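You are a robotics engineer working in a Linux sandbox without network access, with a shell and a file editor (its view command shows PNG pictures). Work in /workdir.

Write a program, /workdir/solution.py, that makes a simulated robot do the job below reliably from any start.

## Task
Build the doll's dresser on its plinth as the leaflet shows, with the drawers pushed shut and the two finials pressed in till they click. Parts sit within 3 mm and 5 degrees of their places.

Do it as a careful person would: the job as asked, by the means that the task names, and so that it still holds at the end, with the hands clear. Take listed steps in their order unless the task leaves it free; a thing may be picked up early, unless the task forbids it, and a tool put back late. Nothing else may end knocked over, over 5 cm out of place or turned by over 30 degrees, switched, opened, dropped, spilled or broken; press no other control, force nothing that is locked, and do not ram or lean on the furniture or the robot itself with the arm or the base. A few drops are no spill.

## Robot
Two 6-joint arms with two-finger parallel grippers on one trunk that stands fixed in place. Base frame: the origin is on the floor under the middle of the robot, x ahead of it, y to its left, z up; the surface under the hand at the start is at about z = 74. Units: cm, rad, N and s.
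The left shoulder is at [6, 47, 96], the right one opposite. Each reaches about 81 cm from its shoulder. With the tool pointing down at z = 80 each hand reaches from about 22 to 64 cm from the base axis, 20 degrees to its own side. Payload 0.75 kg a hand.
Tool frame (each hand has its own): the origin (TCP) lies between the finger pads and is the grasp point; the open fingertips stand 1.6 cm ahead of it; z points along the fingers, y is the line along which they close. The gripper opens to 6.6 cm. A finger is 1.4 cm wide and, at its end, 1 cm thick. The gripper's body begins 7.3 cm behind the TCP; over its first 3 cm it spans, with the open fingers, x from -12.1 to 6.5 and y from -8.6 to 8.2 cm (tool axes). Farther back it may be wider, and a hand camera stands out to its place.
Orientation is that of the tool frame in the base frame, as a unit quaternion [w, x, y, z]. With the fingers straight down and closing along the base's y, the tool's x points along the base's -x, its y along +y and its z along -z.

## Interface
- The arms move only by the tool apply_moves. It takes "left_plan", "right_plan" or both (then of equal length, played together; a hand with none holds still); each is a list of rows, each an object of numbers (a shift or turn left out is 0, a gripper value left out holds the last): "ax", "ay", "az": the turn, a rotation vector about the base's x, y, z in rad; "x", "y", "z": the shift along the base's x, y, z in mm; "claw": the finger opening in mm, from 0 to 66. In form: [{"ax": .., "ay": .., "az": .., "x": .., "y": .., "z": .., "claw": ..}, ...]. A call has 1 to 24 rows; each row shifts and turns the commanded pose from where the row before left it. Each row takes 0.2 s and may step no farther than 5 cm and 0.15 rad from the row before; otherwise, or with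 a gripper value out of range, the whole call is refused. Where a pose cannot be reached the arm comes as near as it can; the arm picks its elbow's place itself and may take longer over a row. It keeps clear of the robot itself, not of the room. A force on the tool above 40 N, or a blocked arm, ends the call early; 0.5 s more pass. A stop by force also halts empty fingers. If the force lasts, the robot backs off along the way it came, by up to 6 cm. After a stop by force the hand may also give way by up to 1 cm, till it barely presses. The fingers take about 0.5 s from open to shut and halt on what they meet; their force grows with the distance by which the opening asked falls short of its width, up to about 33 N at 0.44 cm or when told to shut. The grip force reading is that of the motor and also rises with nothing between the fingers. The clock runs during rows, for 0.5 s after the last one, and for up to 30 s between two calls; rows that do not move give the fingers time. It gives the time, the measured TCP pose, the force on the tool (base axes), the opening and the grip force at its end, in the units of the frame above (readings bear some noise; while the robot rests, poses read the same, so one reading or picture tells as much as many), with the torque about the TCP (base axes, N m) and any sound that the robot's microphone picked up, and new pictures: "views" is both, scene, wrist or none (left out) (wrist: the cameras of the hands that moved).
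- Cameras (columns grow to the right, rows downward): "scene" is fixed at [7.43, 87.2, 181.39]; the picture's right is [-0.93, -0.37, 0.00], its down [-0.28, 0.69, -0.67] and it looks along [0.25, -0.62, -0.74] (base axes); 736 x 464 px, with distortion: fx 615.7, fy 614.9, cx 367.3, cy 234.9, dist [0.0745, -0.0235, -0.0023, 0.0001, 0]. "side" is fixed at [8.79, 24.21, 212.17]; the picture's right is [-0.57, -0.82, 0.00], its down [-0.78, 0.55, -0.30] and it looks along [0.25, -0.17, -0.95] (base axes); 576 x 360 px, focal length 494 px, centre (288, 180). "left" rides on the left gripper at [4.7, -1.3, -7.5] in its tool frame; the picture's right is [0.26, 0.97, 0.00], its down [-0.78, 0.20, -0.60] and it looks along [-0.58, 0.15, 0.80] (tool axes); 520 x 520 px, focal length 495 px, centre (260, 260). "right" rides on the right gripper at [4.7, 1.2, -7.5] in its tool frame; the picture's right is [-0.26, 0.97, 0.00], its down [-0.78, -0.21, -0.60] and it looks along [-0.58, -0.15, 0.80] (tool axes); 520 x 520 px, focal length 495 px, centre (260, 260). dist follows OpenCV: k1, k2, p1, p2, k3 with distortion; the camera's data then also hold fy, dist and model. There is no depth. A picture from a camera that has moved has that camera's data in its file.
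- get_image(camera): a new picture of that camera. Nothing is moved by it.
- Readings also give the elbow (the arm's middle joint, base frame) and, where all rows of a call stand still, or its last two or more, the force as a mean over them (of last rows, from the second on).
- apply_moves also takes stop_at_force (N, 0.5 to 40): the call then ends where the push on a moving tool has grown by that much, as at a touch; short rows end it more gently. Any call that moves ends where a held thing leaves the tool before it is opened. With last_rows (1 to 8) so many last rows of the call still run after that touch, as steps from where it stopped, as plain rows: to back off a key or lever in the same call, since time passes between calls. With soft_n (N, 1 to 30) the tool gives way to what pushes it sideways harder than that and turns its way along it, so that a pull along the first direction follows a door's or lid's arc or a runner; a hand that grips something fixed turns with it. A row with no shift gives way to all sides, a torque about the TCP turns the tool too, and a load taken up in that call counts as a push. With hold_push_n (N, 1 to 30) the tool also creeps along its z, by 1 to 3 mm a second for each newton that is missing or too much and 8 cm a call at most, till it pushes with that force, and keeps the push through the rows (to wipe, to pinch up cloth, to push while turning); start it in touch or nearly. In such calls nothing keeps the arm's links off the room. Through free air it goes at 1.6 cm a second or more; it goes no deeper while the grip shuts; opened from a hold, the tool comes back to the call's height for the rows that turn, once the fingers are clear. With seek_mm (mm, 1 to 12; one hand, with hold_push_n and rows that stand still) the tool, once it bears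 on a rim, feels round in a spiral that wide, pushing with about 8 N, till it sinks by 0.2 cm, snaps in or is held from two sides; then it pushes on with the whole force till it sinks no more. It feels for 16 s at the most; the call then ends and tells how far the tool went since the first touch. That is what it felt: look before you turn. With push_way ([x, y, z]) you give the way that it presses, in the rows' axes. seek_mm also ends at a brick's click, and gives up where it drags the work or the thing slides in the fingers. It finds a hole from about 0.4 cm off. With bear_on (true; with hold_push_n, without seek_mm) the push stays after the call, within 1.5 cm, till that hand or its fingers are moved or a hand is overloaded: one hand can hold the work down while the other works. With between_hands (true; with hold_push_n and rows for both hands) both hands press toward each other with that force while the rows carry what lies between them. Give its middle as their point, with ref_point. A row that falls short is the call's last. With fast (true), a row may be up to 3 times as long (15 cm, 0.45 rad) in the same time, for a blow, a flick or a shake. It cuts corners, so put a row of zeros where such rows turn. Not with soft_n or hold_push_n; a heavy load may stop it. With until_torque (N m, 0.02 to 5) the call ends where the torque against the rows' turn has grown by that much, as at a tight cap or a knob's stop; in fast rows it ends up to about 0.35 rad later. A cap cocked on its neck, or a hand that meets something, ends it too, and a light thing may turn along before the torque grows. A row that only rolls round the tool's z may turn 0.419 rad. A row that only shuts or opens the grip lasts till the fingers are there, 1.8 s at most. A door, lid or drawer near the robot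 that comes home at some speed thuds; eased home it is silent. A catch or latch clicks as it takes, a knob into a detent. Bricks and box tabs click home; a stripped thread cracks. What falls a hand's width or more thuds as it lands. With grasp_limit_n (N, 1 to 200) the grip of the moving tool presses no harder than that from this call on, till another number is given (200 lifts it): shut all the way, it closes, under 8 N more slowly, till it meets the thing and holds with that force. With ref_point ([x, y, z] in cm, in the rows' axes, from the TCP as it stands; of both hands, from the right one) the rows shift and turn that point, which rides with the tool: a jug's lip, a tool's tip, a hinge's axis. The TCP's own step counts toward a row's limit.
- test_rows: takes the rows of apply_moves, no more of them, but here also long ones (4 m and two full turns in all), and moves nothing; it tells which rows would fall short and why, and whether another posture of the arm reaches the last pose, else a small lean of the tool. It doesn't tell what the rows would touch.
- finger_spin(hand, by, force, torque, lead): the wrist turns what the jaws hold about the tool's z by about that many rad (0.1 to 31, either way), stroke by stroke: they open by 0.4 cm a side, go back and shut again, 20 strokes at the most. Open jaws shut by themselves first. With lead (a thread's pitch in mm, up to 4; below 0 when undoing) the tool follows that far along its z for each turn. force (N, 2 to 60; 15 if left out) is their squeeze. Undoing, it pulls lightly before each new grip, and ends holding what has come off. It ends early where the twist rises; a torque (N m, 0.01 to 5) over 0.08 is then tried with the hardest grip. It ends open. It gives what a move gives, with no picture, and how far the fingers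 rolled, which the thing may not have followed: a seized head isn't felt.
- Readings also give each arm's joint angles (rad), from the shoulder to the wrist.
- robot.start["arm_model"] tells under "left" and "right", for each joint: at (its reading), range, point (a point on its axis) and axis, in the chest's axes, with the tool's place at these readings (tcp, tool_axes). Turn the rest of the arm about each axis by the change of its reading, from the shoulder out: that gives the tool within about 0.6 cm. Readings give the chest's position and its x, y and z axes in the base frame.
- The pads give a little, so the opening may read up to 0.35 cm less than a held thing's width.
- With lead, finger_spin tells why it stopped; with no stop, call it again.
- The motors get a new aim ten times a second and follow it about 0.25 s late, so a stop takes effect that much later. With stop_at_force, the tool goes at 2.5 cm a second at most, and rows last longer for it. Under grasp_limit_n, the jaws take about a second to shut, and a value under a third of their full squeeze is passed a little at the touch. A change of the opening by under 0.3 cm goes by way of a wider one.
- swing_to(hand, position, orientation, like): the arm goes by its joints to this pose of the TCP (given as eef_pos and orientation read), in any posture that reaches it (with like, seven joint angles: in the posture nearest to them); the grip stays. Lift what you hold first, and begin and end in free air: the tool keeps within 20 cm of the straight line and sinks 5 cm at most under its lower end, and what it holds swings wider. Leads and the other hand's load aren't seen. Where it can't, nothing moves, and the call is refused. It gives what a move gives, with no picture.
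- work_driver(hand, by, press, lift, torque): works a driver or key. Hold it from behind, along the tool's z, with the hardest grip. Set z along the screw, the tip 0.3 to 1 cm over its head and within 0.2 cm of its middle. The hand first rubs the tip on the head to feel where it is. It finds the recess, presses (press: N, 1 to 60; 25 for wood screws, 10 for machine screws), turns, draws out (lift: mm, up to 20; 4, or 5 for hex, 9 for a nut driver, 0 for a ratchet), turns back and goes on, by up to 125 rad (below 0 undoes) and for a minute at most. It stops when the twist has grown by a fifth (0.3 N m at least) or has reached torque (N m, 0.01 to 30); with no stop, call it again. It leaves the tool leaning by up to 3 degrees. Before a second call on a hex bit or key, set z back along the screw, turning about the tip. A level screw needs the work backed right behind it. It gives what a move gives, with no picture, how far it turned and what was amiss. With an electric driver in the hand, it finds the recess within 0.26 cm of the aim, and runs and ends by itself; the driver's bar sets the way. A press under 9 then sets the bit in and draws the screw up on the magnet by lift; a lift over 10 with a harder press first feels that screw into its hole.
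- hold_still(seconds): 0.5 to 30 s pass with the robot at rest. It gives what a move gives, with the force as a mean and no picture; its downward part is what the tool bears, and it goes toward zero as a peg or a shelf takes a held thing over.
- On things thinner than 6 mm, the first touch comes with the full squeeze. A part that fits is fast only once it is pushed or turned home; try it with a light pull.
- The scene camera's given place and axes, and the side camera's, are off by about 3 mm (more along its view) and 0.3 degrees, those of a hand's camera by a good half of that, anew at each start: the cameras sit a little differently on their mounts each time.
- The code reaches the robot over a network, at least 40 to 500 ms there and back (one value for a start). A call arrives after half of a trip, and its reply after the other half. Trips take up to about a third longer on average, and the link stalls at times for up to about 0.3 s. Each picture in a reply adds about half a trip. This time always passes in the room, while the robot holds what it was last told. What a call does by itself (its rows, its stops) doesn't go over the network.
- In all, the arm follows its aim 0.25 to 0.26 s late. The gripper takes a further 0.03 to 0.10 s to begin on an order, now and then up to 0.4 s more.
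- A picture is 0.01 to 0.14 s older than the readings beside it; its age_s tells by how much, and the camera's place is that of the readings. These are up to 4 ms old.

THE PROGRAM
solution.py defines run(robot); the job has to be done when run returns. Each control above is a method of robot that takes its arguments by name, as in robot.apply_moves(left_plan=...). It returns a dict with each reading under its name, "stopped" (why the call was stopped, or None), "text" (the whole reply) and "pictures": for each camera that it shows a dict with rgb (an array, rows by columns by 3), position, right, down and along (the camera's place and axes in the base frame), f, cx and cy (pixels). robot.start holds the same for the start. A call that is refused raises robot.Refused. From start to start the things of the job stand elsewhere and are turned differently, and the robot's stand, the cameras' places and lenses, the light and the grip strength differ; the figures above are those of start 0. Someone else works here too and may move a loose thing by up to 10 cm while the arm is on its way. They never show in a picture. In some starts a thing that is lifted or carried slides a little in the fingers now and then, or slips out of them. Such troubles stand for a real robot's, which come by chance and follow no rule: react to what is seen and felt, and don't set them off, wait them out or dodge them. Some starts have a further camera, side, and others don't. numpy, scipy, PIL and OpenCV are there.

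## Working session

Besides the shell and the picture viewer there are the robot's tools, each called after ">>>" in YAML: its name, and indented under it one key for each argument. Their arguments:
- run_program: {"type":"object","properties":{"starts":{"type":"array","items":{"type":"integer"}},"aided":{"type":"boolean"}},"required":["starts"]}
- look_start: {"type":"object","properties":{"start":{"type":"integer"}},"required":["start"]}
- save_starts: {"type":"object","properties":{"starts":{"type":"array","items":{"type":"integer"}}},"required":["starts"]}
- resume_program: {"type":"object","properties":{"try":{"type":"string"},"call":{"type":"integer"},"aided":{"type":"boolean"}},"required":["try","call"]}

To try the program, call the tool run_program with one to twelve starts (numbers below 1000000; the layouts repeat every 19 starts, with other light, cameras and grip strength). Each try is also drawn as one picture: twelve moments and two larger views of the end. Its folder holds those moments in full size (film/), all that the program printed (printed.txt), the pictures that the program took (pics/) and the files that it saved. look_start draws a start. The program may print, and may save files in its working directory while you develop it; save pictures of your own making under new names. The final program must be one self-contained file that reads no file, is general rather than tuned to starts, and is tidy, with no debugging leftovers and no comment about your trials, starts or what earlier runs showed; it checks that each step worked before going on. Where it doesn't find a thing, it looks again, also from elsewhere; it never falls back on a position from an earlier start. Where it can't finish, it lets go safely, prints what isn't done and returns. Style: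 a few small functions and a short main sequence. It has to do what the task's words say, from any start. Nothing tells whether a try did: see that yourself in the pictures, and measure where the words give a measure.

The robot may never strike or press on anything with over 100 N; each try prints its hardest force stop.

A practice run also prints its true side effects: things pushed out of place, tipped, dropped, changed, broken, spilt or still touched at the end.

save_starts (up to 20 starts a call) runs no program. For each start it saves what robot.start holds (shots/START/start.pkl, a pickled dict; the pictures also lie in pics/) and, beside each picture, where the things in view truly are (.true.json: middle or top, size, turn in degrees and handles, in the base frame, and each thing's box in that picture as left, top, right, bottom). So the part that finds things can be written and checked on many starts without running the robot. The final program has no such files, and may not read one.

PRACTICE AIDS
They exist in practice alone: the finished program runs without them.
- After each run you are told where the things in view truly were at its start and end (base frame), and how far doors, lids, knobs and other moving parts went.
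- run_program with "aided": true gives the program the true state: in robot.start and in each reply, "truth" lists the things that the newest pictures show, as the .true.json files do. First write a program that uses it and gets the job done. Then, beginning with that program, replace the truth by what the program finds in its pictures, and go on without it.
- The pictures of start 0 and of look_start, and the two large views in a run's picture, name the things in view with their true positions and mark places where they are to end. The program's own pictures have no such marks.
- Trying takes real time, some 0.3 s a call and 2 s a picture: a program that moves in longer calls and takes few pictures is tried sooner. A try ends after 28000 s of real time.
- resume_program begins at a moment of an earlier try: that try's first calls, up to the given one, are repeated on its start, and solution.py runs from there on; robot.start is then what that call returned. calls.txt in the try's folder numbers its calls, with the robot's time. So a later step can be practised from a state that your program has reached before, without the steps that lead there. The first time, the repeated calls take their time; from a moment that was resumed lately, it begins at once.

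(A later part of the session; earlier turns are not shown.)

```bash
cd /workdir && cat src/d_arm.py src/f_cell.py
```

```text
# ---------------------------------------------------------------- arms

UPPER_ARM, FOREARM, HAND = np.array([5.955, 0, 30]), 30, 19.98
JOINT_RANGE = np.array([(-2.9, -1.7, .45, -2.9, .25, -2.9), (2.9, 1.22, 2.75, 2.9, 1.95, 2.9)])
JOINT_STOPS = np.array([(-3, -1.725, .2, -3, .15, -3), (3, 1.245, 2.85, 3, 2.05, 3)])
STIFFNESS = np.array([5000, 26500, 22000, 1000, 4300, 900])
SAG_BY_LEVER = np.array([0, 1.85, 1.5, 9, 5.5, 0]) * 1e-4
FRICTION = np.array([5.3, 3.3, 4, 1.3, 1.2, 3.6]) * 1e-3
DRIFT = spread(.004, .006, .006, .012, .012, .012, .1, .1, .1)
OPEN, EMPTY = 6.6, .15


class Arm:
    """error: what to add to the six joint readings and to the shoulder's place to get the true ones.
    order: the joint angles last asked for, from which the soft joints rest off by sag, friction and trim.
    trim: what is learnt from the misses, in a lasting part and one for the present posture.
    snags: the tool's poses at which the hand has met something unforeseen."""

    def __init__(self, robot, name, kit):
        start, self.robot, self.name, self.kit = robot.start, robot, name, kit
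        self.sign = -1 if name == "left" else 1
        self.base = inv(kit) @ shift(*start["chest position"]) @ shift(6, -47 * self.sign)
        self.error = self.home = np.zeros(9)
        self.doubt = spread(.015, .015, .02, .05, .05, .05, .6, .6, .6)
        self.other, self.order, self.trim, self.snags, self.clicked = None, None, np.zeros((2, 6)), [], False
        self.read(start)
        mount = inv(kit @ self.where) @ camera_pose(start["pictures"][name])
        self.camera = Thing("camera", mount, spread(.15, .15, .2, .003, .003, .003), self)

    def read(self, reply):
        """Takes in the coarse joint readings, refined by the finer one of the tool's place."""
        coarse = np.delete(reply[self.name + "_joint angles"], 2)
        axes, places, T = self.chain(coarse)
        off = place(inv(self.kit), reply[self.name + "_eef_pos"]) + self.error[6:] - T[:3, 3]
        self.reading = coarse + np.linalg.pinv(np.cross(axes, T[:3, 3] - places).T) @ off
        self.opening = reply[self.name + "_opening"]
        self.where = self.tool(self.angles)

    @property
    def calibrated(self):
        return self.camera.pose is not self.camera.home

    @property
    def angles(self):
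        return self.reading + self.error[:6]

    def chain(self, q):
        """The axes and places of the six joints at the angles q, and the tool's pose."""
        R, at = self.base[:3, :3], self.base[:3, 3] + self.error[6:] + np.zeros(np.shape(q)[:-1] + (3,))
        axes, places = [], []
        links = (0 * Z, UPPER_ARM, FOREARM * Z, 0 * Z, 0 * Z, HAND * Z)
        for j, (axis, link) in enumerate(zip((self.sign * Z, Y, Y, self.sign * Z, Y, self.sign * Z), links)):
            R = R @ rotation(axis, q[..., j])
            axes.append(R @ axis)
            places.append(at)
            at = at + R @ link
        return np.stack(axes, -2), np.stack(places, -2), pose(at, R)

    def tool(self, q):
        return self.chain(q)[2]

    def solve(self, T):
        """The joint angles that bring the tool to T; not numbers where there are none."""
        T = inv(shift(*self.error[6:]) @ self.base) @ T
        x, y, z = np.moveaxis(T[..., :3, 3] - HAND * T[..., :3, 2], -1, 0)
        upper, kink = norm(UPPER_ARM), np.arctan2(UPPER_ARM[0], UPPER_ARM[2])
        bend = np.arccos(np.clip((x * x + y * y + z * z - upper ** 2 - FOREARM ** 2) / (2 * upper * FOREARM), -1, 1))
        waist = np.arctan2(y, x)
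        lean = np.arctan2(np.hypot(x, y), z) - np.arctan2(FOREARM * np.sin(bend), upper + FOREARM * np.cos(bend))
        W = rotation(Y, -lean - bend) @ rotation(Z, -waist) @ T[..., :3, :3]
        q = np.stack([self.sign * waist, lean - kink, bend + kink, self.sign * np.arctan2(W[..., 1, 2], W[..., 0, 2]),
                      np.arccos(np.clip(W[..., 2, 2], -1, 1)), self.sign * np.arctan2(W[..., 2, 1], -W[..., 2, 0])], -1)
        return np.where(((q > JOINT_STOPS[0]) & (q < JOINT_STOPS[1])).all(-1, keepdims=True), q, np.nan)

    def twists(self):
        """How the tool shifts and turns with each of the nine errors."""
        axes, places, T = self.chain(self.angles)
        return np.c_[np.c_[np.cross(axes, T[:3, 3] - places), axes].T, np.eye(6, 3)]

    def from_home(self):
        return self.error - self.home

    def nudge(self, step):
        self.error = self.error + step
        self.where = self.tool(self.angles)

    def parts(self):
        """What the cameras may see of this hand."""
        fingers = [Thing((name, side), shift(y=side * self.opening / 2), holder=self)
                   for name in ("fingertip", "finger") for side in (-1, 1)]
        return fingers + [Thing("hand", np.eye(4), holder=self)]

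    def sag(self, q):
        """How far the arm's weight turns each joint from its order."""
        axes, places, T = self.chain(q)
        hand = T[..., None, :3, :] @ (-.8, 0, -10, 1) - places
        forearm, upper_arm = [(places[..., [j], :] - places) * (np.arange(6) < j)[:, None] for j in (3, 2)]
        return SAG_BY_LEVER * (np.cross(1.1 * hand + forearm + upper_arm, -Z) * axes).sum(-1)

    def at_ease(self):
        """The order under which the joints stay where they are and push nowhere."""
        return self.reading - self.sag(self.angles) - self.trim.sum(0)

    def get_in_step(self):
        """Makes the standing order known again, as it is not at the start or after a stop."""
        if self.order is None:
            order = self.at_ease()
            T = self.kit @ shift(*-self.error[6:]) @ self.tool(order)
            try:
                self.read(self.robot.swing_to(
                    hand=self.name, position=T[:3, 3].tolist(), like=np.insert(order, 2, 0).tolist(),
                    orientation=np.roll(Rotation.from_matrix(T[:3, :3]).as_quat(), 1).tolist()))
                self.order = order
            except self.robot.Refused:
                self.order = self.reading

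    def rows(self, orders):
        """The rows of apply_moves that lead from the standing order through these."""
        poses, rows = self.kit @ self.tool(np.vstack([self.order, orders])), []
        for A, B in zip(poses, poses[1:]):
            step = step_to(A, B)
            count = int(max(norm(step[:3]) / 4.9, norm(step[3:]) / .145)) + 1
            row = step * (10, 10, 10, 1, 1, 1) / count
            rows += [dict(zip(("x", "y", "z", "ax", "ay", "az"), row.tolist()))] * count
        return rows

    def snag(self, what):
        self.order, self.trim = None, self.trim * [[1], [0]]
        self.snags.append(self.where)
        return Mishap(f"the {self.name} arm {what}")

    def dislike(self, T):
        """What tool poses cost for being like those at which the hand has snagged."""
        return sum(3 * np.exp(-np.square((T - snag)[:, :3] / (.35, .35, .35, 6)).sum((1, 2))) for snag in self.snags)

    def send(self, orders, opening=None, wait=1, **options):
        """Fingers that are to close do so at once, fingers that are to open only at the end."""
        self.get_in_step()
        rows = self.rows(orders) + [{"x": 0}] * wait
        if opening is not None:
            first = 0 if opening < self.opening else len(rows) - wait - 1
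            rows[first:] = [dict(row, claw=10 * opening) for row in rows[first:]]
        for part in np.array_split(rows, (len(rows) + 23) // 24):
            before, self.order = self.reading, None
            reply = self.robot.apply_moves(**{self.name + "_plan": list(part)}, **options)
            self.read(reply)
            self.other.read(reply)
            self.clicked |= bool(re.search("heard.*(snap|click)", reply["text"]))
            self.doubt = self.doubt + DRIFT * norm((self.reading - before) * (1, 1, 1, .5, .5, .5))
            if reply["stopped"] or "out of reach" in reply["text"]:
                raise self.snag(f"stopped: {reply['stopped'] or 'out of reach'}")
        self.order = orders[-1]

    def follow(self, path, force=None, opening=None):
        """Moves through true joint angles, a row each, leading each joint by its friction.
        With a force, it ends pushing so; without, it is in free air and learns its trim."""
        path, rows = np.vstack([self.angles, path]), np.arange(len(path))
        heading = np.clip((path[np.minimum(rows + 3, len(rows))] - path[np.maximum(rows - 4, 0)]) / .002, -1, 1)
        sag = self.sag(path[1:])
        self.trim[1] *= np.exp(-norm(path[-1] - path[0]) / .4)
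        orders = path[1:] - self.error[:6] - sag - self.trim.sum(0) + (FRICTION + .4 * abs(sag)) * heading
        if force is not None:
            orders += (rows[:, None] + 1) / len(rows) * (force @ self.twists()[:3, :6]) / STIFFNESS
        self.send(orders, opening)
        if norm(step_to(self.where, self.tool(path[-1]))[:3]) > 1.5:
            raise self.snag("was held up")
        if force is None:
            miss = np.clip(self.angles - path[-1], -.012, .012)
            self.trim = self.trim + [.1 * miss * (abs(heading[-1]) == 1), .4 * miss]

    def line(self, pace, T, *onward):
        """The joint path of a straight move to T, in rows of about pace, and of a row to each onward pose."""
        step = step_to(self.where, T)
        count = int(max(norm(step[:3]), 12 * norm(step[3:])) / pace) + 2
        path = self.solve(np.array([moved(self.where, step * share) for share in eased(count)] + [*onward]))
        path = np.vstack([path[:-1][np.isfinite(path[:-1, 0])], path[-1]])
        if not (abs(np.diff(np.vstack([self.angles, path]), axis=0)) < .5).all():
            raise Mishap(f"the {self.name} arm cannot go straight there")
        return path

    def go(self, T, opening=None):
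        self.follow(self.line(.7, T), opening=opening)

    def slide(self, T, force=0 * Z):
        """Moves slowly and straight while in touch with something."""
        self.follow(self.line(.3, T), force)

    def weave(self, T):
        """Slides along x to T, swaying sideways and up and down, so that edges that bear on each other slip past."""
        step, phases = step_to(self.where, T), np.linspace(0, 2 * np.pi, 46)
        poses = [shift(0, .21 * np.sin(2 * a), .19 * np.sin(4.5 * a)) @ moved(self.where, step * min(a / 2.5, 1)) for a in phases]
        self.follow(self.line(.3, *poses), 0 * Z)

    def run_up(self, T, way, within, opening=None, length=.65):
        """Comes to T along way, and again till the readings show the tool on that line."""
        for attempt in range(5):
            self.follow(self.line(.5, *[shift(*-way * length * k) @ T for k in (1, .7, .4, .15, 0)]), opening=opening)
            miss, opening = step_to(self.where, T), None
            if norm(miss[:3]) > (.65 if attempt else 1):
                raise self.snag("does not get there")
            if norm(np.r_[np.cross(miss[:3], way), 4 * miss[3:]]) < within * (1 + attempt / 5):
                return

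    def grip(self, opening, **options):
        self.send([self.at_ease()], opening, wait=4, **options)


def eased(count):
    share = np.arange(1, count + 1) / count
    return share - np.sin(2 * np.pi * share) / (2 * np.pi) * .5


# ---------------------------------------------------------------- finding things

HEEL = np.array([1.9, 0, 1.4])
RESTS = [turn(X, a) for a in (0, 180, 90, -90)] + [turn(Y, a) for a in (90, -90)]


def resting_poses(shape, yaw_step):
    """The ways in which a part can lie on the mat, at the origin."""
    for rest in RESTS[-1:] if shape.is_round else RESTS:
        corners = place(rest, shape.starts)
        height = -corners[:, 2].min()
        foot = np.ptp(corners[corners[:, 2] < .05 - height], axis=0)
        if foot[:2].max() > height and (foot[:2].min() > height or np.ptp(corners[:, 2]) < 1.5):
            yield from (shift(z=height) @ turn(Z, yaw) @ rest for yaw in range(0, 360, yaw_step))


def on_mat(point, margin=0):
    return (abs(point[..., :2] - (-6, 0)) < np.add((15, 34), margin)).all()


def edge_gaps(rgb, usable):
    """For 16 bearings, how far each pixel is from an edge of the picture that has this bearing."""
    logs = 100 * np.log(cv2.GaussianBlur(np.float32(rgb), (0, 0), .8) + 25)
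    dx, dy = cv2.Sobel(logs, -1, 1, 0), cv2.Sobel(logs, -1, 0, 1)
    edges = (cv2.Canny(np.int16(dx), np.int16(dy), 25, 50, L2gradient=True) > 0) & usable
    doubled = np.arctan2(2 * (dx * dy).sum(2), (dx * dx - dy * dy).sum(2))
    return np.array([cv2.distanceTransform(np.uint8(~edges | (np.cos(doubled - k * np.pi / 8) < .85)), cv2.DIST_L2, 3)
                     for k in range(16)])


class Misfit:
    """The colours and edges in a view that the known things do not explain."""

    def __init__(self, view, things):
        drawing = draw(view, things)
        self.view, self.near, self.usable = view, drawing.near, (drawing.face > 0) & ~drawing.hidden
        self.actual, expected = tint(cv2.blur(view.rgb, (2, 2))), tint(drawing.colours)[drawing.face]
        names = np.array([str(thing.name) for thing in things])[drawing.owners]
        mat, table, leaflet = [self.usable & (names == name)[drawing.face] for name in ("mat", "table", "leaflet")]
        for ground in [ground for ground in (mat, table, leaflet) if ground.sum() > 8000]:
            expected[ground] += np.median((self.actual - expected)[ground], axis=0).clip(-.25, .25)
        self.error = np.where(self.usable, np.minimum(np.square(self.actual - expected).sum(2), .25), 0)
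        self.gaps = edge_gaps(view.rgb, self.usable)
        known = edge_gaps(np.nan_to_num(drawing.colours, nan=150)[drawing.face], self.usable) * ~leaflet
        self.news = np.clip(known / 3 - .5, .15, 1)

    def sight(self, local):
        """The rows and columns of points before the camera, and whether no known thing hides them."""
        at = self.view.pixels(np.maximum(local, np.float32((-np.inf, -np.inf, 1)))) + .5
        x, y = np.moveaxis(at.clip(0, self.view.size - 1).astype(int), -1, 0)
        inside = (at > 0).all(-1) & (at < self.view.size).all(-1) & (local[..., 2] > 5)
        return y, x, inside & self.usable[y, x] & (self.near[y, x] * (local[..., 2] - .3) < 1)

    def suspicion(self, points):
        """How likely it is that these points belong to an unknown thing."""
        y, x, shown = self.sight(place(inv(self.view.camera.where), points))
        edges = cv2.blur(np.float32(((self.gaps == 0) & (self.news == 1)).any(0)), (15, 15))
        return .002 + shown * np.square(4 * cv2.blur(self.error, (9, 9)) + 2 * edges)[y, x]

    def explained(self, on_faces, on_edges, poses, slack):
        """How much a part would explain in each of the poses; its edges may lie off by slack pixels."""
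        M, f = inv(self.view.camera.where) @ poses, self.view.f
        (points, areas, colours), (marks, normals, stretches), turns = on_faces, on_edges, pose(axes=M[:, :3, :3])
        local = place(M, points)
        y, x, shown = self.sight(local)
        pixels = np.maximum(-(place(turns, areas) * local).sum(2), 0) / np.maximum(local[..., 2], 1) ** 3 * f * f
        by_colour = self.error[y, x] - np.minimum(np.square(self.actual[y, x] - tint(colours)).sum(2) / 2, .25)
        total = (by_colour * pixels * shown).sum(1) / 4
        local, way = place(M, marks), place(turns, stretches)
        y, x, shown = self.sight(local)
        depth = np.maximum(local[..., 2:], 1)
        way = (way[..., :2] - local[..., :2] * way[..., 2:] / depth) / depth * f
        bearing = np.round(np.arctan2(way[..., 0], -way[..., 1]) * 16 / np.pi).astype(int) % 16
        by_edge = np.maximum(1 - self.gaps[bearing, y, x] / slack, 0) * self.news[bearing, y, x] - .2
        return total + 1.5 * (by_edge * norm(way, axis=2) * shown * ((place(turns, normals) * local).sum(2) < 0)).sum(1)


class Hunt:
    """Seeks, among all the poses in which a part can have come to rest, those that best explain some views."""
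    GRID = np.moveaxis(np.mgrid[-27:11:.5, -44:44:.5, -2.5:22:.5], 0, -1)

    def __init__(self, cell):
        self.misfits = [Misfit(view, cell.scenery() + cell.keep_off[1:]) for view in cell.views]
        points = self.GRID.reshape(-1, 3)
        self.free = room(points[:, None], 0, cell.obstacles(), 6).reshape(self.GRID.shape[:3])
        suspicion = np.prod([misfit.suspicion(points) for misfit in self.misfits], 0)
        self.spots = points[lots(suspicion * (self.free.ravel() > 0) * (6 - self.free.ravel()), 16000)]

    def merits(self, shape, poses, count=400, slack=4):
        """What each pose explains, less for sticking in known things and for hovering."""
        on_faces, on_edges = shape.on_faces(count), shape.on_edges(count)
        cells = (place(poses, np.vstack([on_faces[0][::2], on_edges[0][::2]])) - self.GRID[0, 0, 0]) * 2 + .5
        gaps = self.free[tuple(np.moveaxis(cells.clip(0, np.subtract(self.free.shape, 1)).astype(int), -1, 0))]
        explained = sum(misfit.explained(on_faces, on_edges, poses, slack) for misfit in self.misfits)
        return np.maximum(explained, 0) * np.exp(-4 * np.maximum(-gaps, 0).mean(1) - .3 * np.maximum(gaps.min(1) - .3, 0))

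    def best_poses(self, shape, upright):
        """The three best of many random poses, after each has been bettered by ever smaller random steps."""
        def allowed(T):
            T = T.reshape(-1, 4, 4)
            return pose(T[:, :3, 3] * (1, 1, 0) - shape.low * Z, rotation(Z, np.arctan2(T[:, 1, 0], T[:, 0, 0]))) if upright else T

        count, rounds = len(self.spots), 8 if upright else 16
        poses = turn(Z, dice.uniform(0, 360, count)) @ dice.choice(RESTS[:1] * 2 + RESTS, count)
        poses[::2, :3, :3] = Rotation.random(count // 2, random_state=dice).as_matrix()
        poses = allowed(pose(self.spots) @ poses @ pose(-.7 * dice.choice(shape.points, count)))
        merits = self.merits(shape, poses, 60, 20)
        for kept, size in zip(np.geomspace(20 * rounds, 20, rounds).astype(int), np.geomspace(.8, .06, rounds)):
            poses = poses[np.argsort(-merits)[:kept]]
            steps = dice.normal(0, size, (26 * kept, 6)) * (1, 1, 1, .25, .25, .25) * (dice.random((26 * kept, 6)) < .6)
            poses = allowed(np.hstack([poses[:, None] @ shape.flips, moved(poses.repeat(26, 0), steps).reshape(kept, 26, 4, 4)]))
            merits = self.merits(shape, poses, int(80 / size ** .5), 3 + 15 * size).reshape(kept, 30)
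            poses, merits = poses[30 * np.arange(kept) + merits.argmax(1)], merits.max(1)
        best = []
        for T in poses[np.argsort(-merits)]:
            if all(abs(step_to(T @ flip, other) * (1, 1, 1, 5, 5, 5)).max() > .7 for other in best for flip in shape.flips):
                best.append(T)
        return best[:3]

    def borne_out(self, part):
        return self.merits(part.shape, part.pose[None]) > part.edges_in_view * (.3 if part.shape.is_round else 2)


def find_kit(picture):
    """The kit's frame in the robot's, from the green mat and what is fixed on it, or None."""
    given, height = camera_pose(picture), 76.5
    view = View(picture, Thing("camera", given))
    grid = np.moveaxis(np.mgrid[0:110:.5, -80:80:.5, height:height + 1][..., 0], 0, -1)
    from_above = cv2.remap(view.rgb, np.float32(view.project(grid)), None, cv2.INTER_LINEAR)
    redness, yellowness = np.moveaxis(tint(from_above), -1, 0)
    green = np.float32((redness < -.12) & (yellowness > -.12) & (from_above[..., 1] > 35))
    outline, options = np.moveaxis(np.mgrid[-42:42:.5, -42:42:.5, 0:1][..., 0], 0, -1), []
    for yaw in range(-45, 46):
        beyond = (abs(place(shift(6) @ turn(Z, -yaw), outline.reshape(-1, 3))[:, :2]) - (15, 34)).max(1)
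        fits = cv2.matchTemplate(green, np.float32((beyond < 0) - 1. * ((beyond > 0) & (beyond < 3))).reshape(168, 168), cv2.TM_CCORR)
        options.append((fits.max(), yaw, *np.unravel_index(fits.argmax(), fits.shape)))
    _, yaw, row, column = max(options)
    view.camera.expect(inv(shift(*grid[row + 84, column + 84]) @ turn(Z, yaw)) @ given, spread(2, 2, 2, .01, .01, .03))
    things = [Thing(name, np.eye(4)) for name in ("mat", "table")] + [Thing(name, shift(*at)) for name, *at in HOLDERS]
    _, in_view, found = fit([view], things, [view.camera], ((8, 6), (4, 3), (3,)))
    kit = given @ inv(view.camera.pose)
    if found > .4 * in_view:
        return pose(kit[:3, 3], rotation(Z, np.arctan2(kit[1, 0], kit[0, 0])))


class Cell:
    """The arms and all that is known to be around them."""

    def __init__(self, robot, kit):
        self.robot, self.setbacks, self.views, self.clues = robot, 0, [], []
        self.arms = left, right = [Arm(robot, name, kit) for name in ("left", "right")]
        left.other, right.other = right, left
        self.fixtures = [Thing(name, np.eye(4)) for name in ("mat", "table")]
        self.keep_off = [Thing("platform", inv(kit)), Thing("leaflet", shift(11, 0, -1.8) @ turn(Y, 30))]
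        self.parts = [Thing(name, shift(*at), IN_HOLDER) for name, *at in HOLDERS]
        self.parts[0].goal, self.parts[0].doubt = self.parts[0].pose, IN_PLACE

    @property
    def lost(self):
        return sorted(KIT - collections.Counter(part.name for part in self.parts))

    @property
    def held(self):
        return [part for part in self.parts if part.holder]

    @property
    def open_steps(self):
        return [step for step in STEPS if not self.built(step)]

    def built(self, step):
        return next((part for part in self.parts if np.array_equal(part.goal, step.goal)), None)

    def load(self, arm):
        return next((part for part in self.parts if part.holder is arm), None)

    def scenery(self, but=None):
        return self.fixtures + [part for part in self.parts if part is not but] + [p for arm in self.arms for p in arm.parts()]

    def obstacles(self, but=None):
        return self.fixtures + self.keep_off + [part for part in self.parts if part is not but and not part.holder]

    def photo(self, arm):
        return View(self.robot.get_image(camera=arm.name)["pictures"][arm.name], arm.camera)

    def look(self, *arms):
        """Corrects the arms and the parts by new pictures of these arms' cameras."""
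        self.study([self.photo(arm) for arm in arms])

    def study(self, views):
        self.views, loaded_last = views, sorted(views, key=lambda view: bool(self.load(view.camera.holder)))
        for count, view in enumerate(loaded_last):
            self.align(view, loaded_last[:count] if self.load(view.camera.holder) else [])
        for arm, doubt in zip(self.arms, fit(views, self.scenery(), self.arms + self.parts, together=self.sway()).doubts):
            arm.home, arm.doubt = arm.error, doubt + .02 * DRIFT
        for view in views:
            self.tell_colours(view)

    def sway(self):
        """The likely step of the arms and the parts when a held part, if it is in touch, tips the dresser back."""
        standing = [part for part in self.parts if part.goal is not None and part.name != "plinth"]
        touched = any(room(place(part.where, part.shape.points)[None], 0, standing) < .25 for part in self.held)
        steps = [np.r_[np.cross(Y, part.home[:3, 3] - HEEL), Y] * (part in standing) for part in self.parts]
        return .03 * touched * np.concatenate([np.zeros(18), *steps])

    def align(self, view, onlookers):
        """Lays the drawing on a picture by the arm that took it, and on those that show what this arm holds;
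        from several beginnings if it fits poorly."""
        arm, things, options = view.camera.holder, self.scenery(), []
        steps = [rough_aim(view, things, arm), np.zeros(9), *dice.multivariate_normal(np.zeros(9), 1.5 * arm.doubt, 10)]
        for error in arm.error + np.array(steps):
            arm.nudge(error - arm.error)
            _, in_view, found = fit([view, *onlookers], things, [arm], ((14, 8), (4, 3)))
            options.append((2.5 * found - in_view - 2 * arm.from_home() @ inv(arm.doubt) @ arm.from_home(), arm.error))
            if found > .65 * in_view:
                break
        arm.nudge(max(options, key=lambda option: option[0])[1] - arm.error)

    def tell_colours(self, view):
        """Names each loose drawer by the colour that its front has shown so far."""
        things, (redness, yellowness) = self.scenery(), np.moveaxis(tint(view.rgb), -1, 0)
        drawing, votes = draw(view, things), np.int8(redness > .55) - (yellowness < -.3)
        for index, part in enumerate(things):
            if part.name in DRAWERS and part.goal is None and part.seen:
                front = np.flatnonzero(drawing.owners == index)[:6]
                part.redness += votes[np.isin(drawing.face, front) & ~drawing.hidden].sum()
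                part.name = DRAWERS[int(part.redness < 0)] if abs(part.redness) > 20 else part.name

    def calibrate(self, view):
        """Finds how a hand's camera sits on its mount, by the fingertips in its picture."""
        camera, fingers, options = view.camera, view.camera.holder.parts(), []
        fingers[0].doubt = fingers[1].doubt = IN_PLACE
        for x, y in itertools.product((0, -.25, .25), repeat=2):
            camera.pose = camera.home @ shift(x, y)
            doubts, in_view, found = fit([view], fingers, [camera])
            options.append((3 * found - in_view, camera.pose, doubts[0]))
        _, camera.pose, camera.doubt = max(options, key=lambda option: option[0])

    def fitting(self, views, candidates, but=None):
        """Lays the edges of candidates for a part on the pictures', and sorts them, the best first."""
        for part in candidates:
            fit(views, self.scenery(but) + [part], [part], ((10, 6), (4, 3)))
        return sorted(candidates, key=lambda part: -part.merit)

    def finds(self, hunt, names, upright):
        """Parts of these kinds that the last pictures seem to show, the best first."""
        poses = [(name, T @ flip) for name in sorted(names) for T in hunt.best_poses(SHAPES[name], upright) for flip in SHAPES[name].flips]
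        candidates = [Thing(name, T, ON_MAT if upright else ASTRAY) for name, T in poses
                      if T[2, 2] > 0 or not (upright or "shelf" in name)]
        return [part for part in self.fitting(self.views, candidates) if part.clearly_seen and hunt.borne_out(part)]

    def search(self):
        """Looks in the last pictures for the lost parts: first for drawers that stand on the mat, then for anything
        that has fallen anyhow. That takes two pictures; what needs a closer look is noted as a clue."""
        while self.lost:
            hunt, names = Hunt(self), set(self.lost)
            found = (self.finds(hunt, names & set(DRAWERS), True) or self.finds(hunt, names, False))[:1]
            if not found or found[0].doubt is ASTRAY and len(self.views) < 2:
                self.clues += [part.pose[:3, 3] for part in found]
                return
            found[0].expect(found[0].pose, ON_MAT)
            self.parts += found
            for view in self.views:
                self.tell_colours(view)

    def forget(self, parts):
        self.parts = [part for part in self.parts if part not in parts]
        self.clues += [part.where[:3, 3] * (1, 1, .6) for part in parts]

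    def seek(self, parts):
        """Takes parts for lost, and looks for them in the last pictures."""
        self.forget(parts)
        if parts:
            self.search()
```

```bash
cd /workdir && cat src/g_room.py src/h_plan.py
```

```text
# ---------------------------------------------------------------- keeping clear

BODY_BALLS = np.array([*[(-.4, y, -8.6, 2.9) for y in (-6, -3, 0, 3, 6)], (-9, 0, -11.3, 4), (-5, 0, -11.5, 2.6),
                       (-1, 0, -12, 3.8), (0, 0, -16, 3.8), (0, 0, -20, 4)])
RAIL_RIM = np.array([(x, y, z) for x, z in ((3, -7.7), (3, -8.7), (3, -9.7), (-2.9, -7.7), (-2.9, -9.7))
                     for y in np.linspace(-8, 8, 15)])
FINGER_BALLS = np.array([(0, .45, 1, .85), (0, .45, -.3, .9), (.1, 1.3, -2.2, 1.9), (-.4, 1.6, -5.3, 2.8)])
FINGER_POINTS = np.vstack([skin((-.65, .65, 0, .9, -.5, 1.6), .55), skin((-1.15, 1.35, .25, 2.3, -2.7, -1.1), .7),
                           skin((-2.7, 1.6, .25, 2.9, -4.3, -3.4), .9)])


def on_both_fingers(rows, opening):
    """Points or balls of one finger, for both fingers at each opening."""
    half = np.asarray(opening, float)[..., None, None] / 2 * np.eye(rows.shape[1])[1]
    return np.concatenate([rows + half, (rows + half) * (1, -1, 1, 1)[:rows.shape[1]]], -2)


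def hand_balls(arm, T, opening, fingers=FINGER_BALLS):
    """The middles and radii of balls that cover the hand at each tool pose."""
    body = np.vstack([BODY_BALLS, (5.3, 1.4 * arm.sign, -8.2, 1.5)])
    balls = np.concatenate([np.broadcast_to(body, (len(T), *body.shape)),
                            on_both_fingers(fingers, np.broadcast_to(opening, len(T)))], 1)
    return place(T, balls[..., :3]), balls[0, :, 3]


def link_balls(places):
    shoulder, elbow, wrist = places[:, 1], places[:, 2], places[:, 4]
    balls = [shoulder + k * (elbow - shoulder) for k in (.35, .55, .8, 1)] + [elbow + k * (wrist - elbow) for k in np.arange(1, 7) / 7]
    return np.stack(balls, 1), np.array([6] * 4 + [4.5] * 6)


def arm_balls(arm, q, opening, load=None, **fingers):
    _, places, T = arm.chain(np.reshape(q, (-1, 6)))
    pieces = [hand_balls(arm, T, opening, **fingers), link_balls(places)]
    if load:
        points = skin(np.ravel([load.shape.low, load.shape.high], "F"), 2.5)
        pieces.append((place(T @ load.pose, points), np.zeros(len(points))))
    return np.concatenate([middles for middles, _ in pieces], 1), np.concatenate([radii for _, radii in pieces])


def ball_gaps(first, second):
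    """The gap between each set of balls of the first and each of the second."""
    (a, a_radii), (b, b_radii) = first, second
    flat_a, flat_b = np.float32(a.reshape(-1, 3)), np.float32(b.reshape(-1, 3))
    squares = np.square(flat_a).sum(1)[:, None] + np.square(flat_b).sum(1) - 2 * flat_a @ flat_b.T
    distances = np.sqrt(np.maximum(squares, 0)).reshape(*a.shape[:2], *b.shape[:2])
    return ((distances - np.float32(b_radii)).min(3) - a_radii[:, None]).min(1)


def room(points, radii, things, far=3):
    """For each set of balls, the gap to the nearest of the things' boxes."""
    radii, flat = np.broadcast_to(radii, points.shape[:2]).ravel(), np.float32(points.reshape(-1, 3))
    gaps, axes = np.full(len(flat), float(far)), flat.T.copy()
    for thing in things:
        corners, near = place(thing.where, thing.shape.starts), np.arange(len(flat))
        for axis in (2, 1, 0):
            near = near[abs(axes[axis, near] - (corners[:, axis].max() + corners[:, axis].min()) / 2)
                        < np.ptp(corners[:, axis]) / 2 + far + radii[near]]
        local = place(inv(thing.where), flat[near]).T.copy()
        for box in thing.shape.boxes if len(near) else ():
            out = abs(local - box.mean(1)[:, None]) - np.diff(box) / 2
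            distance = np.sqrt(np.square(np.maximum(out, 0)).sum(0)) + np.minimum(out.max(0), 0)
            gaps[near] = np.minimum(gaps[near], distance - radii[near])
    return gaps.reshape(points.shape[:2]).min(1)


FINE_FINGERS = np.vstack([np.c_[FINGER_POINTS, np.zeros(len(FINGER_POINTS))], FINGER_BALLS[-1:]])


def room_for_arm(arm, q, opening, things):
    """The gap between the arm and the things, or the arm's own links, at each posture."""
    if not len(q):
        return np.zeros(0)
    points, radii = arm_balls(arm, q, opening, fingers=FINE_FINGERS)
    hand, links = points[:, :len(BODY_BALLS) + 1], points[:, -10:-3]
    own = norm(hand[:, :, None] - links[:, None], axis=3) - radii[:hand.shape[1], None] - radii[-10:-3]
    points, radii = np.hstack([points, place(arm.tool(q), RAIL_RIM)]), np.r_[radii, [.6] * len(RAIL_RIM)]
    return np.minimum(room(points, radii, things), own.min((1, 2)) + 1)


def strain(q):
    """What a posture costs for being near the joints' limits."""
    margin = np.minimum(q - JOINT_RANGE[0], JOINT_RANGE[1] - q)
    return np.where(margin > 0, 8 * np.square(np.maximum(.35 - margin, 0)), np.inf).sum(-1)


def tightness(gap, least, enough):
    return np.where(gap < least, np.inf, 2 * np.square(np.maximum(1 - gap / enough, 0)))


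def way_through(cell, arm, goal, opening):
    """Joint waypoints from where the arm is to goal that keep clear of everything, or None."""
    load, other, opening = cell.load(arm), arm.other, min(arm.opening, OPEN if opening is None else opening)
    things = cell.obstacles() + [part for part in cell.parts if part.holder is other]
    in_the_way = arm_balls(other, other.angles, other.opening)

    def gaps(q):
        found = np.minimum(room_for_arm(arm, q, opening, things), ball_gaps(arm_balls(arm, q, opening, load), in_the_way)[:, 0] - 1.4)
        return np.minimum(found, room(place(arm.tool(q) @ load.pose, load.shape.points), 0, things)) if load else found

    if not ball_gaps(arm_balls(arm, goal, opening, load), in_the_way).item() > .7:
        return None
    ends = np.array([arm.angles, goal])
    end_gaps, end_places = np.minimum(gaps(ends), 2), arm.tool(ends)[:, :3, 3]

    def clear(q):
        from_ends = norm(arm.tool(q)[:, None, :3, 3] - end_places, axis=2)
        return gaps(q) > np.minimum((end_gaps - .25 + .2 * from_ends).min(1), 2)

    def sweep(a, b):
        return abs(a - b) @ (55, 55, 40, 15, 20, 8)

    lifts = [shift(-back, 0, up) for back in (0, 4, 10) for up in (0, 3, 7, 13, 20)][1:]
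    lifts += [turn(Z, way) @ shift(out, 0, up) @ turn(Z, -way) for way in range(0, 360, 60) for out, up in ((2, 4), (4, 10))]
    near = [arm.solve(np.array([lift @ T for lift in lifts] + [T @ shift(z=-k) for k in (3, 7)])) for T in arm.tool(ends)]
    raised = [np.r_[q[0], lean, bend, q[3:]] for q in ends for lean in (.3, -.1, -.5) for bend in (1.2, 1.6)]
    anywhere = ends[0] + dice.random((80, 1)) * (ends[1] - ends[0]) + dice.normal((0, -.25, .1, 0, 0, 0), .25, (80, 6))
    nodes = np.vstack(near + [raised, anywhere])
    nodes = nodes[np.isfinite(strain(nodes))]
    nodes = np.vstack([ends, nodes[clear(nodes)]])
    lengths, failures, checked = sweep(nodes[:, None], nodes) + 6, np.zeros(len(nodes)), set()
    for _ in range(250):
        before = dijkstra(lengths + (lengths > 0) * failures ** 2, indices=1, return_predecessors=True)[1]
        if before[0] < 0:
            break
        route = [0]
        while route[-1] != 1:
            route.append(before[route[-1]])
        for a, b in set(zip(route, route[1:])) - checked:
            if not clear(np.linspace(nodes[a], nodes[b], int(lengths[a, b] / 1.3))).all():
                lengths[a, b] = lengths[b, a] = 0
                failures[[a, b]] += 1
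                break
            checked.add((a, b))
        else:
            return nodes[route]


def travel(cell, arm, goal, opening=None):
    """Takes an arm through free air to the joint angles goal."""
    waypoints = way_through(cell, arm, goal, opening)
    if waypoints is None:
        raise Mishap(f"no free way for the {arm.name} arm")
    pace, path = (2.2, .09) if cell.load(arm) else (3.5, .12), []
    for a, b in zip(waypoints, waypoints[1:]):
        poses = arm.tool(np.linspace(a, b, 9))
        length = sum(abs(step_to(A, B)) for A, B in zip(poses, poses[1:]))
        count = int(1.4 * max(norm(length[:3]) / pace[0], norm(length[3:]) / pace[1], abs(b - a).max() / .2)) + 2
        path += [a + share * (b - a) for share in eased(count)] + [b]
    arm.follow(path, opening=opening)


RESTING = np.array([.3, -.35, 1.9, 0, 1.5, .3])


def go_to_work(cell, arm, poses, opening=None):
    """Takes an arm to the first of the poses in which it will work; an idle other arm makes room first."""
    other, postures = arm.other, arm.solve(np.array(poses))
    if not np.isfinite(postures).all():
        raise Mishap(f"that is out of the {arm.name} arm's reach")
    gap = ball_gaps(arm_balls(arm, postures, OPEN, cell.load(arm)), arm_balls(other, other.angles, OPEN)).min()
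    if not cell.load(other) and (gap < 4.5 or way_through(cell, arm, postures[0], opening) is None):
        travel(cell, other, RESTING)
    travel(cell, arm, postures[0], opening)


def viewpoint(cell, arm, target, from_side, distances, beside=None, keenness=2):
    """Joint angles from which the arm's camera sees target past the balls beside, preferably from from_side."""
    choices = np.array(list(itertools.product(range(0, 360, 15), range(10, 90, 12), range(0, 360, 45), distances)))
    bearing, rise, roll, distance = choices.T
    cameras = shift(*target) @ turn(Z, bearing) @ turn(Y, 90 + rise) @ turn(Z, roll) @ pose(-distance[:, None] * Z)
    q = arm.solve(cameras @ inv(arm.camera.pose))
    cost = strain(q) + distance / 8 + .3 * abs(np.nan_to_num(q) - arm.angles).sum(1)
    cost += keenness * norm(cameras[:, :3, 2] + unit(from_side), axis=1)
    reached = np.isfinite(cost)
    if beside and reached.any():
        cost[reached] += tightness(ball_gaps(arm_balls(arm, q[reached], OPEN), beside).min(1), 3.8, 8)
    best = np.argsort(cost)[:min(500, np.isfinite(cost).sum())]
    cost = cost[best] + tightness(room_for_arm(arm, q[best], OPEN, cell.obstacles()), 2, 3)
    if beside and len(best):
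        marks = target + 2.5 * np.vstack([0 * Z, np.eye(3), -np.eye(3), 2 * Y, -2 * Y])
        rays = marks[:, None] + np.linspace(.05, .9, 12)[:, None] * (cameras[best, None, None, :3, 3] - marks[:, None])
        blocked = ball_gaps((rays.reshape(-1, 12, 3), np.zeros(12)), (beside[0][:1], beside[1])) < 0
        cost += 4 * blocked.reshape(len(best), -1).mean(1)
    if not np.isfinite(cost).any():
        raise Mishap(f"no view for the {arm.name} camera")
    return q[best[cost.argmin()]]


# ---------------------------------------------------------------- choosing grips

def pinch(axis, width, xs, ys, zs, cost=0):
    """Places at which a part may be pinched along an axis, its width there, and what such a grip costs."""
    return [(axis, width, spot, cost) for spot in itertools.product(xs, ys, zs)]


def both(*values):
    return sorted({sign * value for value in values for sign in (1, -1)})


PINCHES = {
    "cupboard side": pinch(Y, .6, (-1.2, 0, 1.2), [0], both(1.2, 2.3)) + pinch(X, 4.5, [0], [0], both(1.5), 2)
    + pinch(X, 4.5, [0], both(.45), both(1.5), 4),
    "rack side": pinch(Y, .6, both(0, .3), [0], (-2.5, .15, 2.7)) + pinch(X, 2.4, [0], [0], (-2.5, .15, 2.8), 2)
    + pinch(X, 2.4, [0], both(.45), (-2.5, .15, 2.8), 4),
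    "drawer shelf": pinch(X, 4.5, [0], both(1.5, 1.8, 2.1, 4.4, 4.8), [0]) + pinch(X, 4.5, [0], both(3.1), [.45], 1.5),
    "worktop": pinch(X, 5.8, [0], both(0, 1.5, 4.7, 6), [0]) + pinch(X, 5.8, [0], both(0, 3, 4.5), [.3], .5)
    + pinch(X, 5.8, [0], both(0, 4.5), [-.3], 2),
    "cornice": pinch(X, 3.7, [0], both(0, 1.5, 4.7, 6), [0]) + pinch(X, 3.7, [0], both(0, 1.5, 3, 4.5, 6), [.3], .5)
    + pinch(X, 3.7, [0], both(0, 4.5), [-.3], 2),
    "plate shelf": pinch(X, 2.4, [0], both(0, 1.5, 4.8), [0]) + pinch(Z, .6, [-.9], both(0, 1.5, 3), [0], .3)
    + pinch(Z, .6, [-.5], both(0, 1.5, 3), [0]) + pinch(X, 2.4, [0], both(0, 4.8), [.45], 3),
    "back panel": pinch(X, .5, [0], both(0, 3.8), both(6.8)) + pinch(X, .5, [0], both(3.8), both(3)),
    **dict.fromkeys(DRAWERS, pinch(Y, 5.5, (-1.2, -.7, .6), [0], (-.3, .5)) + pinch(X, 4.5, [.65], both(1.9), (-.3, .5), .5)),
    "finial": pinch(Y, 1.4, [0], [0], [.05]) + pinch(Y, 1.4, [0], [0], [.3], 1) + pinch(Y, 1.4, [0], [0], [.55], 2),
}
PAD = np.array([0, 0, 1.])
BACK_OFF, PUT_DOWN_COST, HANDOVER_COST = 3.5, 3, 3

Grips = collections.namedtuple("Grips", "tool width cost")
Berth = collections.namedtuple("Berth", "pose way length")
Leg = collections.namedtuple("Leg", "arm tool width")
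Plan = collections.namedtuple("Plan", "cost part leg then")


def clear_of(width):
    return np.minimum(width + 1, OPEN)


def spins(name):
    """The turns about its own axis that leave a part looking the same."""
    return turn(Z, np.arange(0, 360, 20 if name == "finial" else 360))


def skew(name, tool):
    """The turn that would lay the fingers flat on a part, for poses of the tool in the part's frame."""
    return np.cross(tool[..., :3, 1], np.round(tool[..., :3, 1])) * (name != "finial")


@functools.cache
def grips_for(name, askew):
    """The tool's poses in the part's frame at which the fingers can pinch it, squarely or also askew."""
    found, leans = [], [(np.eye(3), 0)]
    if askew and name == "back panel":
        leans += [(rotation(axis, angle), 3) for axis in (Y, Z) for angle in (-.13, .13)]
    elif askew:
        leans += [(rotation(Z, angle), 2 + 10 * abs(angle)) for angle in both(.12, .24, .3, .35)]
    for axis, width, spot, cost in PINCHES[name]:
        for side, angle, (lean, more) in itertools.product((1, -1), np.radians(range(0, 360, 6)), leans):
            along = rotation(axis, angle) @ np.roll(axis, 1)
            T = pose(spot, lean @ np.c_[np.cross(side * axis, along), side * axis, along]) @ shift(*-PAD)
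            found.append((T, width, cost + more + .06 * norm(spot)))
    tool, width, cost = map(np.array, zip(*found))
    in_tool = place(inv(tool), SHAPES[name].points)
    depth = np.where(abs(in_tool[..., 0]) < 2, -in_tool[..., 2], 0).max(1).clip(0)
    return Grips(tool[depth < 4.5], width[depth < 4.5], (cost + .1 * depth)[depth < 4.5])


def grips_and_start(cell, part, berth, askew):
    """The grips on a part, and what each costs each arm to begin with; a held part has its present grip alone."""
    grips, turns = grips_for(part.name, askew), spins(part.name)
    grips = grips._replace(cost=grips.cost + cell.setbacks * dice.random(len(grips.cost)))
    if part.holder:
        grips = Grips(*[np.concatenate([column, [now]]) for column, now in zip(grips, (inv(part.pose), part.width, 0))])
    present = np.tile(np.arange(len(grips.tool)) == len(grips.tool) - 1, len(turns))
    grips = Grips((turns[:, None] @ grips.tool).reshape(-1, 4, 4), *np.tile(grips[1:], len(turns)))
    if part.holder:
        return grips, {arm: np.where(present & (arm is part.holder), 0, np.inf) for arm in cell.arms}
    return grips, {arm: berth_costs(arm, part.name, berth, grips, cell.obstacles(but=part)) for arm in cell.arms}


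def however_spun(part, costs):
    count = len(spins(part.name))
    return {arm: np.tile(cost.reshape(count, -1).min(0), count) for arm, cost in costs.items()}


def berth_costs(arm, name, berth, grips, things=None, among=True, opening=OPEN):
    """What each grip costs for taking a part from a berth or bringing it there; without things, by reach alone."""
    cost, tried = np.full(len(grips.tool), np.inf), np.flatnonzero(np.broadcast_to(among, len(grips.tool)))
    tried = tried[np.isfinite(strain(arm.solve(berth.pose @ grips.tool[tried])))]
    at, width = berth.pose @ grips.tool[tried], grips.width[tried]
    visits = [(at @ shift(z=-BACK_OFF), np.maximum(opening, clear_of(width))), (at @ shift(z=-1.5), clear_of(width)), (at, clear_of(width))]
    visits += [(shift(*-berth.way * berth.length * share) @ at, width) for share in (.3, .6, 1)]
    q = arm.solve(np.array([T for T, _ in visits]))
    looking_up = np.maximum((at @ arm.camera.pose)[:, 2, 2] + .4, 0)
    cost[tried] = strain(q).max(0) + looking_up + arm.dislike(at) + np.where(np.ptp(np.nan_to_num(q), axis=0).max(1) < 1.5, 0, np.inf)
    for k in (2, 0, 5, 1, 3, 4) if things else ():
        left = np.isfinite(cost[tried])
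        gaps = room_for_arm(arm, q[k, left], visits[k][1][left], things + [Thing(name, berth.pose)] * (k < 3))
        cost[tried[left]] += tightness(gaps, -.2, .6) / 2 + 2 * (gaps < .03)
    return cost


def free_spots(cell, part, liking):
    """The three spots of the mat with most room and liking."""
    spots = np.array([(x, y, 1) for x in range(-17, 6) for y in range(-30, 31)], float)
    holders = SHAPES["mat"].boxes[1:]
    space = norm(np.maximum(abs(spots[:, None] - holders.mean(2)) - np.ptp(holders, axis=2) / 2, 0), axis=2).min(1)
    merit = np.minimum(space, room(spots[:, None], 0, cell.obstacles(but=part)[2:], 7)) + liking(spots)
    for _ in range(3):
        spot = spots[merit.argmax()]
        merit[norm(spots - spot, axis=1) < 6] = -np.inf
        yield spot[:2]


def free_berths(cell, part, spots):
    """The poses in which the part could be laid down at these spots."""
    things = cell.obstacles(but=part)
    for spot, rest in itertools.product(spots, resting_poses(part.shape, 30)):
        points = np.maximum(place(shift(*spot) @ rest, part.shape.points), (-np.inf, -np.inf, .6))[None]
        if on_mat(points, -.5) and room(points, 0, things[:2]) > .5 and room(points, 0, things[2:]) > 1.4:
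            yield Berth(shift(*spot) @ rest, -Z, 3.5)


def handover_costs(giver, taker, grips, given, taken):
    """What it costs for the two hands to hold the part at once, for each pair of grips."""
    balls = [hand_balls(arm, grips.tool[which], clear_of(grips.width[which])) for arm, which in ((giver, given), (taker, taken))]
    facing = grips.tool[given, :3, 2] @ grips.tool[taken, :3, 2].T
    return HANDOVER_COST + tightness(ball_gaps(*balls), 1.2, 3.5) + np.where(facing < .5, abs(facing + .2), np.inf)


def one_more_leg(cell, part, grips, to_go, so_far, berths):
    """The cost to the goal of each arm and grip, if the part is regripped once more, and how that is done."""
    costs = {arm: np.full(len(grips.tool), np.inf) for arm in cell.arms}
    how = {arm: np.full(len(grips.tool), None) for arm in cell.arms}

    def offer(arm, cost, ways):
        for index in np.flatnonzero(cost + grips.cost < costs[arm]):
            costs[arm][index], how[arm][index] = cost[index] + grips.cost[index], ways(index)

    for giver in cell.arms:
        taker, given = giver.other, np.flatnonzero(np.isfinite(so_far[giver]))
        taken = np.argsort(to_go[taker])[:min(400, np.isfinite(to_go[taker]).sum())]
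        if len(given) and len(taken) and part.name != "finial":
            pairs = np.full((len(grips.tool), len(taken)), np.inf)
            for some in np.array_split(given, len(given) // 100 + 1):
                pairs[some] = handover_costs(giver, taker, grips, some, taken) + to_go[taker][taken]
            best = taken[pairs.argmin(1)]
            offer(giver, pairs.min(1), lambda index: Leg(taker, grips.tool[best[index]], grips.width[best[index]]))

    def by_way_of(berth, things):
        downward = (berth.pose @ grips.tool)[:, 2, 2] < -.3
        onward = min((berth_costs(arm, part.name, berth, grips, things, downward & np.isfinite(to_go[arm])) + to_go[arm]).min()
                     for arm in cell.arms)
        return {arm: PUT_DOWN_COST + onward + berth_costs(
            arm, part.name, berth, grips, things, downward & np.isfinite(so_far[arm] + onward)) for arm in cell.arms}

    hopes = [min((cost + so_far[arm]).min() for arm, cost in by_way_of(berth, None).items()) for berth in berths]
    for k in np.argsort(hopes)[:min(12, np.isfinite(hopes).sum())]:
        for arm, cost in by_way_of(berths[k], cell.obstacles(but=part)).items():
            offer(arm, cost, lambda index: berths[k])
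    return costs, how


def way_up(part):
    return Berth(part.where, -Z, max(2.2, 3.5 - place(part.where, part.shape.starts)[:, 2].min()))


def way_out(part, step):
    """The berth in which a part lies: it comes out of the dresser as it went in, and else upward."""
    offset = part.where[:3, 3] - step.goal[:3, 3]
    if norm(np.cross(offset, step.way)) < .8 and -offset @ step.way < step.gates[0]:
        return Berth(part.where, step.way, step.gates[0] + 1 + offset @ step.way)
    return way_up(part)


def plan(cell, part, step, askew=False):
    """The cheapest way of a part to its goal: the grip to begin with, and what to do with it:
    a Leg to hand it over to, a Berth to lay it in, or None to fit it in."""
    grips, so_far = grips_and_start(cell, part, way_out(part, step), askew)
    goal = Berth(shift(*-step.way * step.short) @ step.goal, step.way, step.gates[0] + 1.2 - step.short)
    off_line = norm(np.cross(place(grips.tool, PAD[None])[:, 0], step.way), axis=1)
    on_edges = (norm(skew(part.name, grips.tool), axis=1) > .06) & (grips.width > 2)
    unsteady = grips.cost + .2 * off_line + 8 * on_edges
    to_go = {arm: unsteady + berth_costs(arm, part.name, goal, grips, cell.obstacles(but=part), opening=0)
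             + 2 * strain(arm.solve(shift(*-goal.way * goal.length) @ goal.pose @ grips.tool)) for arm in cell.arms}
    how, options = {arm: np.full(len(grips.tool), None) for arm in cell.arms}, []
    for legs in (1, 2, 3):
        for arm, cost in (to_go if part.holder else however_spun(part, to_go)).items():
            k = (so_far[arm] + cost).argmin()
            options.append(Plan(so_far[arm][k] + cost[k], part, Leg(arm, grips.tool[k], grips.width[k]), how[arm][k]))
        best = min(options, key=lambda option: option.cost)
        if best.cost < 3.5 * legs + 1 or legs == 3:
            return best
        if legs == 1:
            later = however_spun(part, to_go)
            spots = free_spots(cell, part, lambda at: -.15 * np.max([norm(at - arm.base[:3, 3], axis=1) for arm in cell.arms], 0))
            berths = list(free_berths(cell, part, spots))
        else:
            anyhow = {arm: np.zeros(len(grips.tool)) for arm in cell.arms}
            later = however_spun(part, one_more_leg(cell, part, grips, later, anyhow, berths)[0])
        to_go, how = one_more_leg(cell, part, grips, later, however_spun(part, so_far), berths)


def plan_aside(cell, part):
    """The cheapest way to be rid of a part: laid down, upright if it can be, away from here and from the
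    dresser's front, or else let go as it hangs from the fingers, just over the mat."""
    grips, so_far = grips_and_start(cell, part, way_up(part), False)
    spots = [*free_spots(cell, part, lambda at: np.minimum(abs(at[:, 1]), norm(at - part.where[:3, 3], axis=1)).clip(0, 16) / 2)]
    choices = [(4 * (berth.pose[2, 2] < .9), berth) for berth in free_berths(cell, part, spots)]
    for spot, yaw in itertools.product(spots, range(0, 360, 30)) if part.holder else ():
        axes = (turn(Z, yaw) @ turn(Y, 180) @ part.pose)[:3, :3]
        T = pose((*spot, .6 - (part.shape.starts @ axes[2]).min()), axes)
        choices.append((32 - 20 * min(room(place(T, part.shape.points)[None], 0, cell.obstacles(but=part))[0], .6), Berth(T, -Z, 3.5)))
    options = [Plan(np.inf, part, None, None)]
    for (more, berth), arm in itertools.product(choices, cell.arms):
        cost = more + so_far[arm] + grips.cost + berth_costs(
            arm, part.name, berth, grips, cell.obstacles(but=part), np.isfinite(so_far[arm]))
        options.append(Plan(cost.min(), part, Leg(arm, grips.tool[cost.argmin()], grips.width[cost.argmin()]), berth))
    return min(options, key=lambda option: option.cost)


def in_the_way(cell, parts, step):
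    """A loose thing on the mat without which one of these parts could be brought to its goal."""
    known = cell.parts
    lying = [thing for thing in known if thing.lying and thing not in parts]
    for thing in sorted(lying, key=lambda thing: norm(thing.where[:2, 3] - (-8, 0))):
        cell.parts = [part for part in known if part is not thing]
        cost = min(plan(cell, part, step).cost for part in parts)
        cell.parts = known
        if np.isfinite(cost):
            return thing
```

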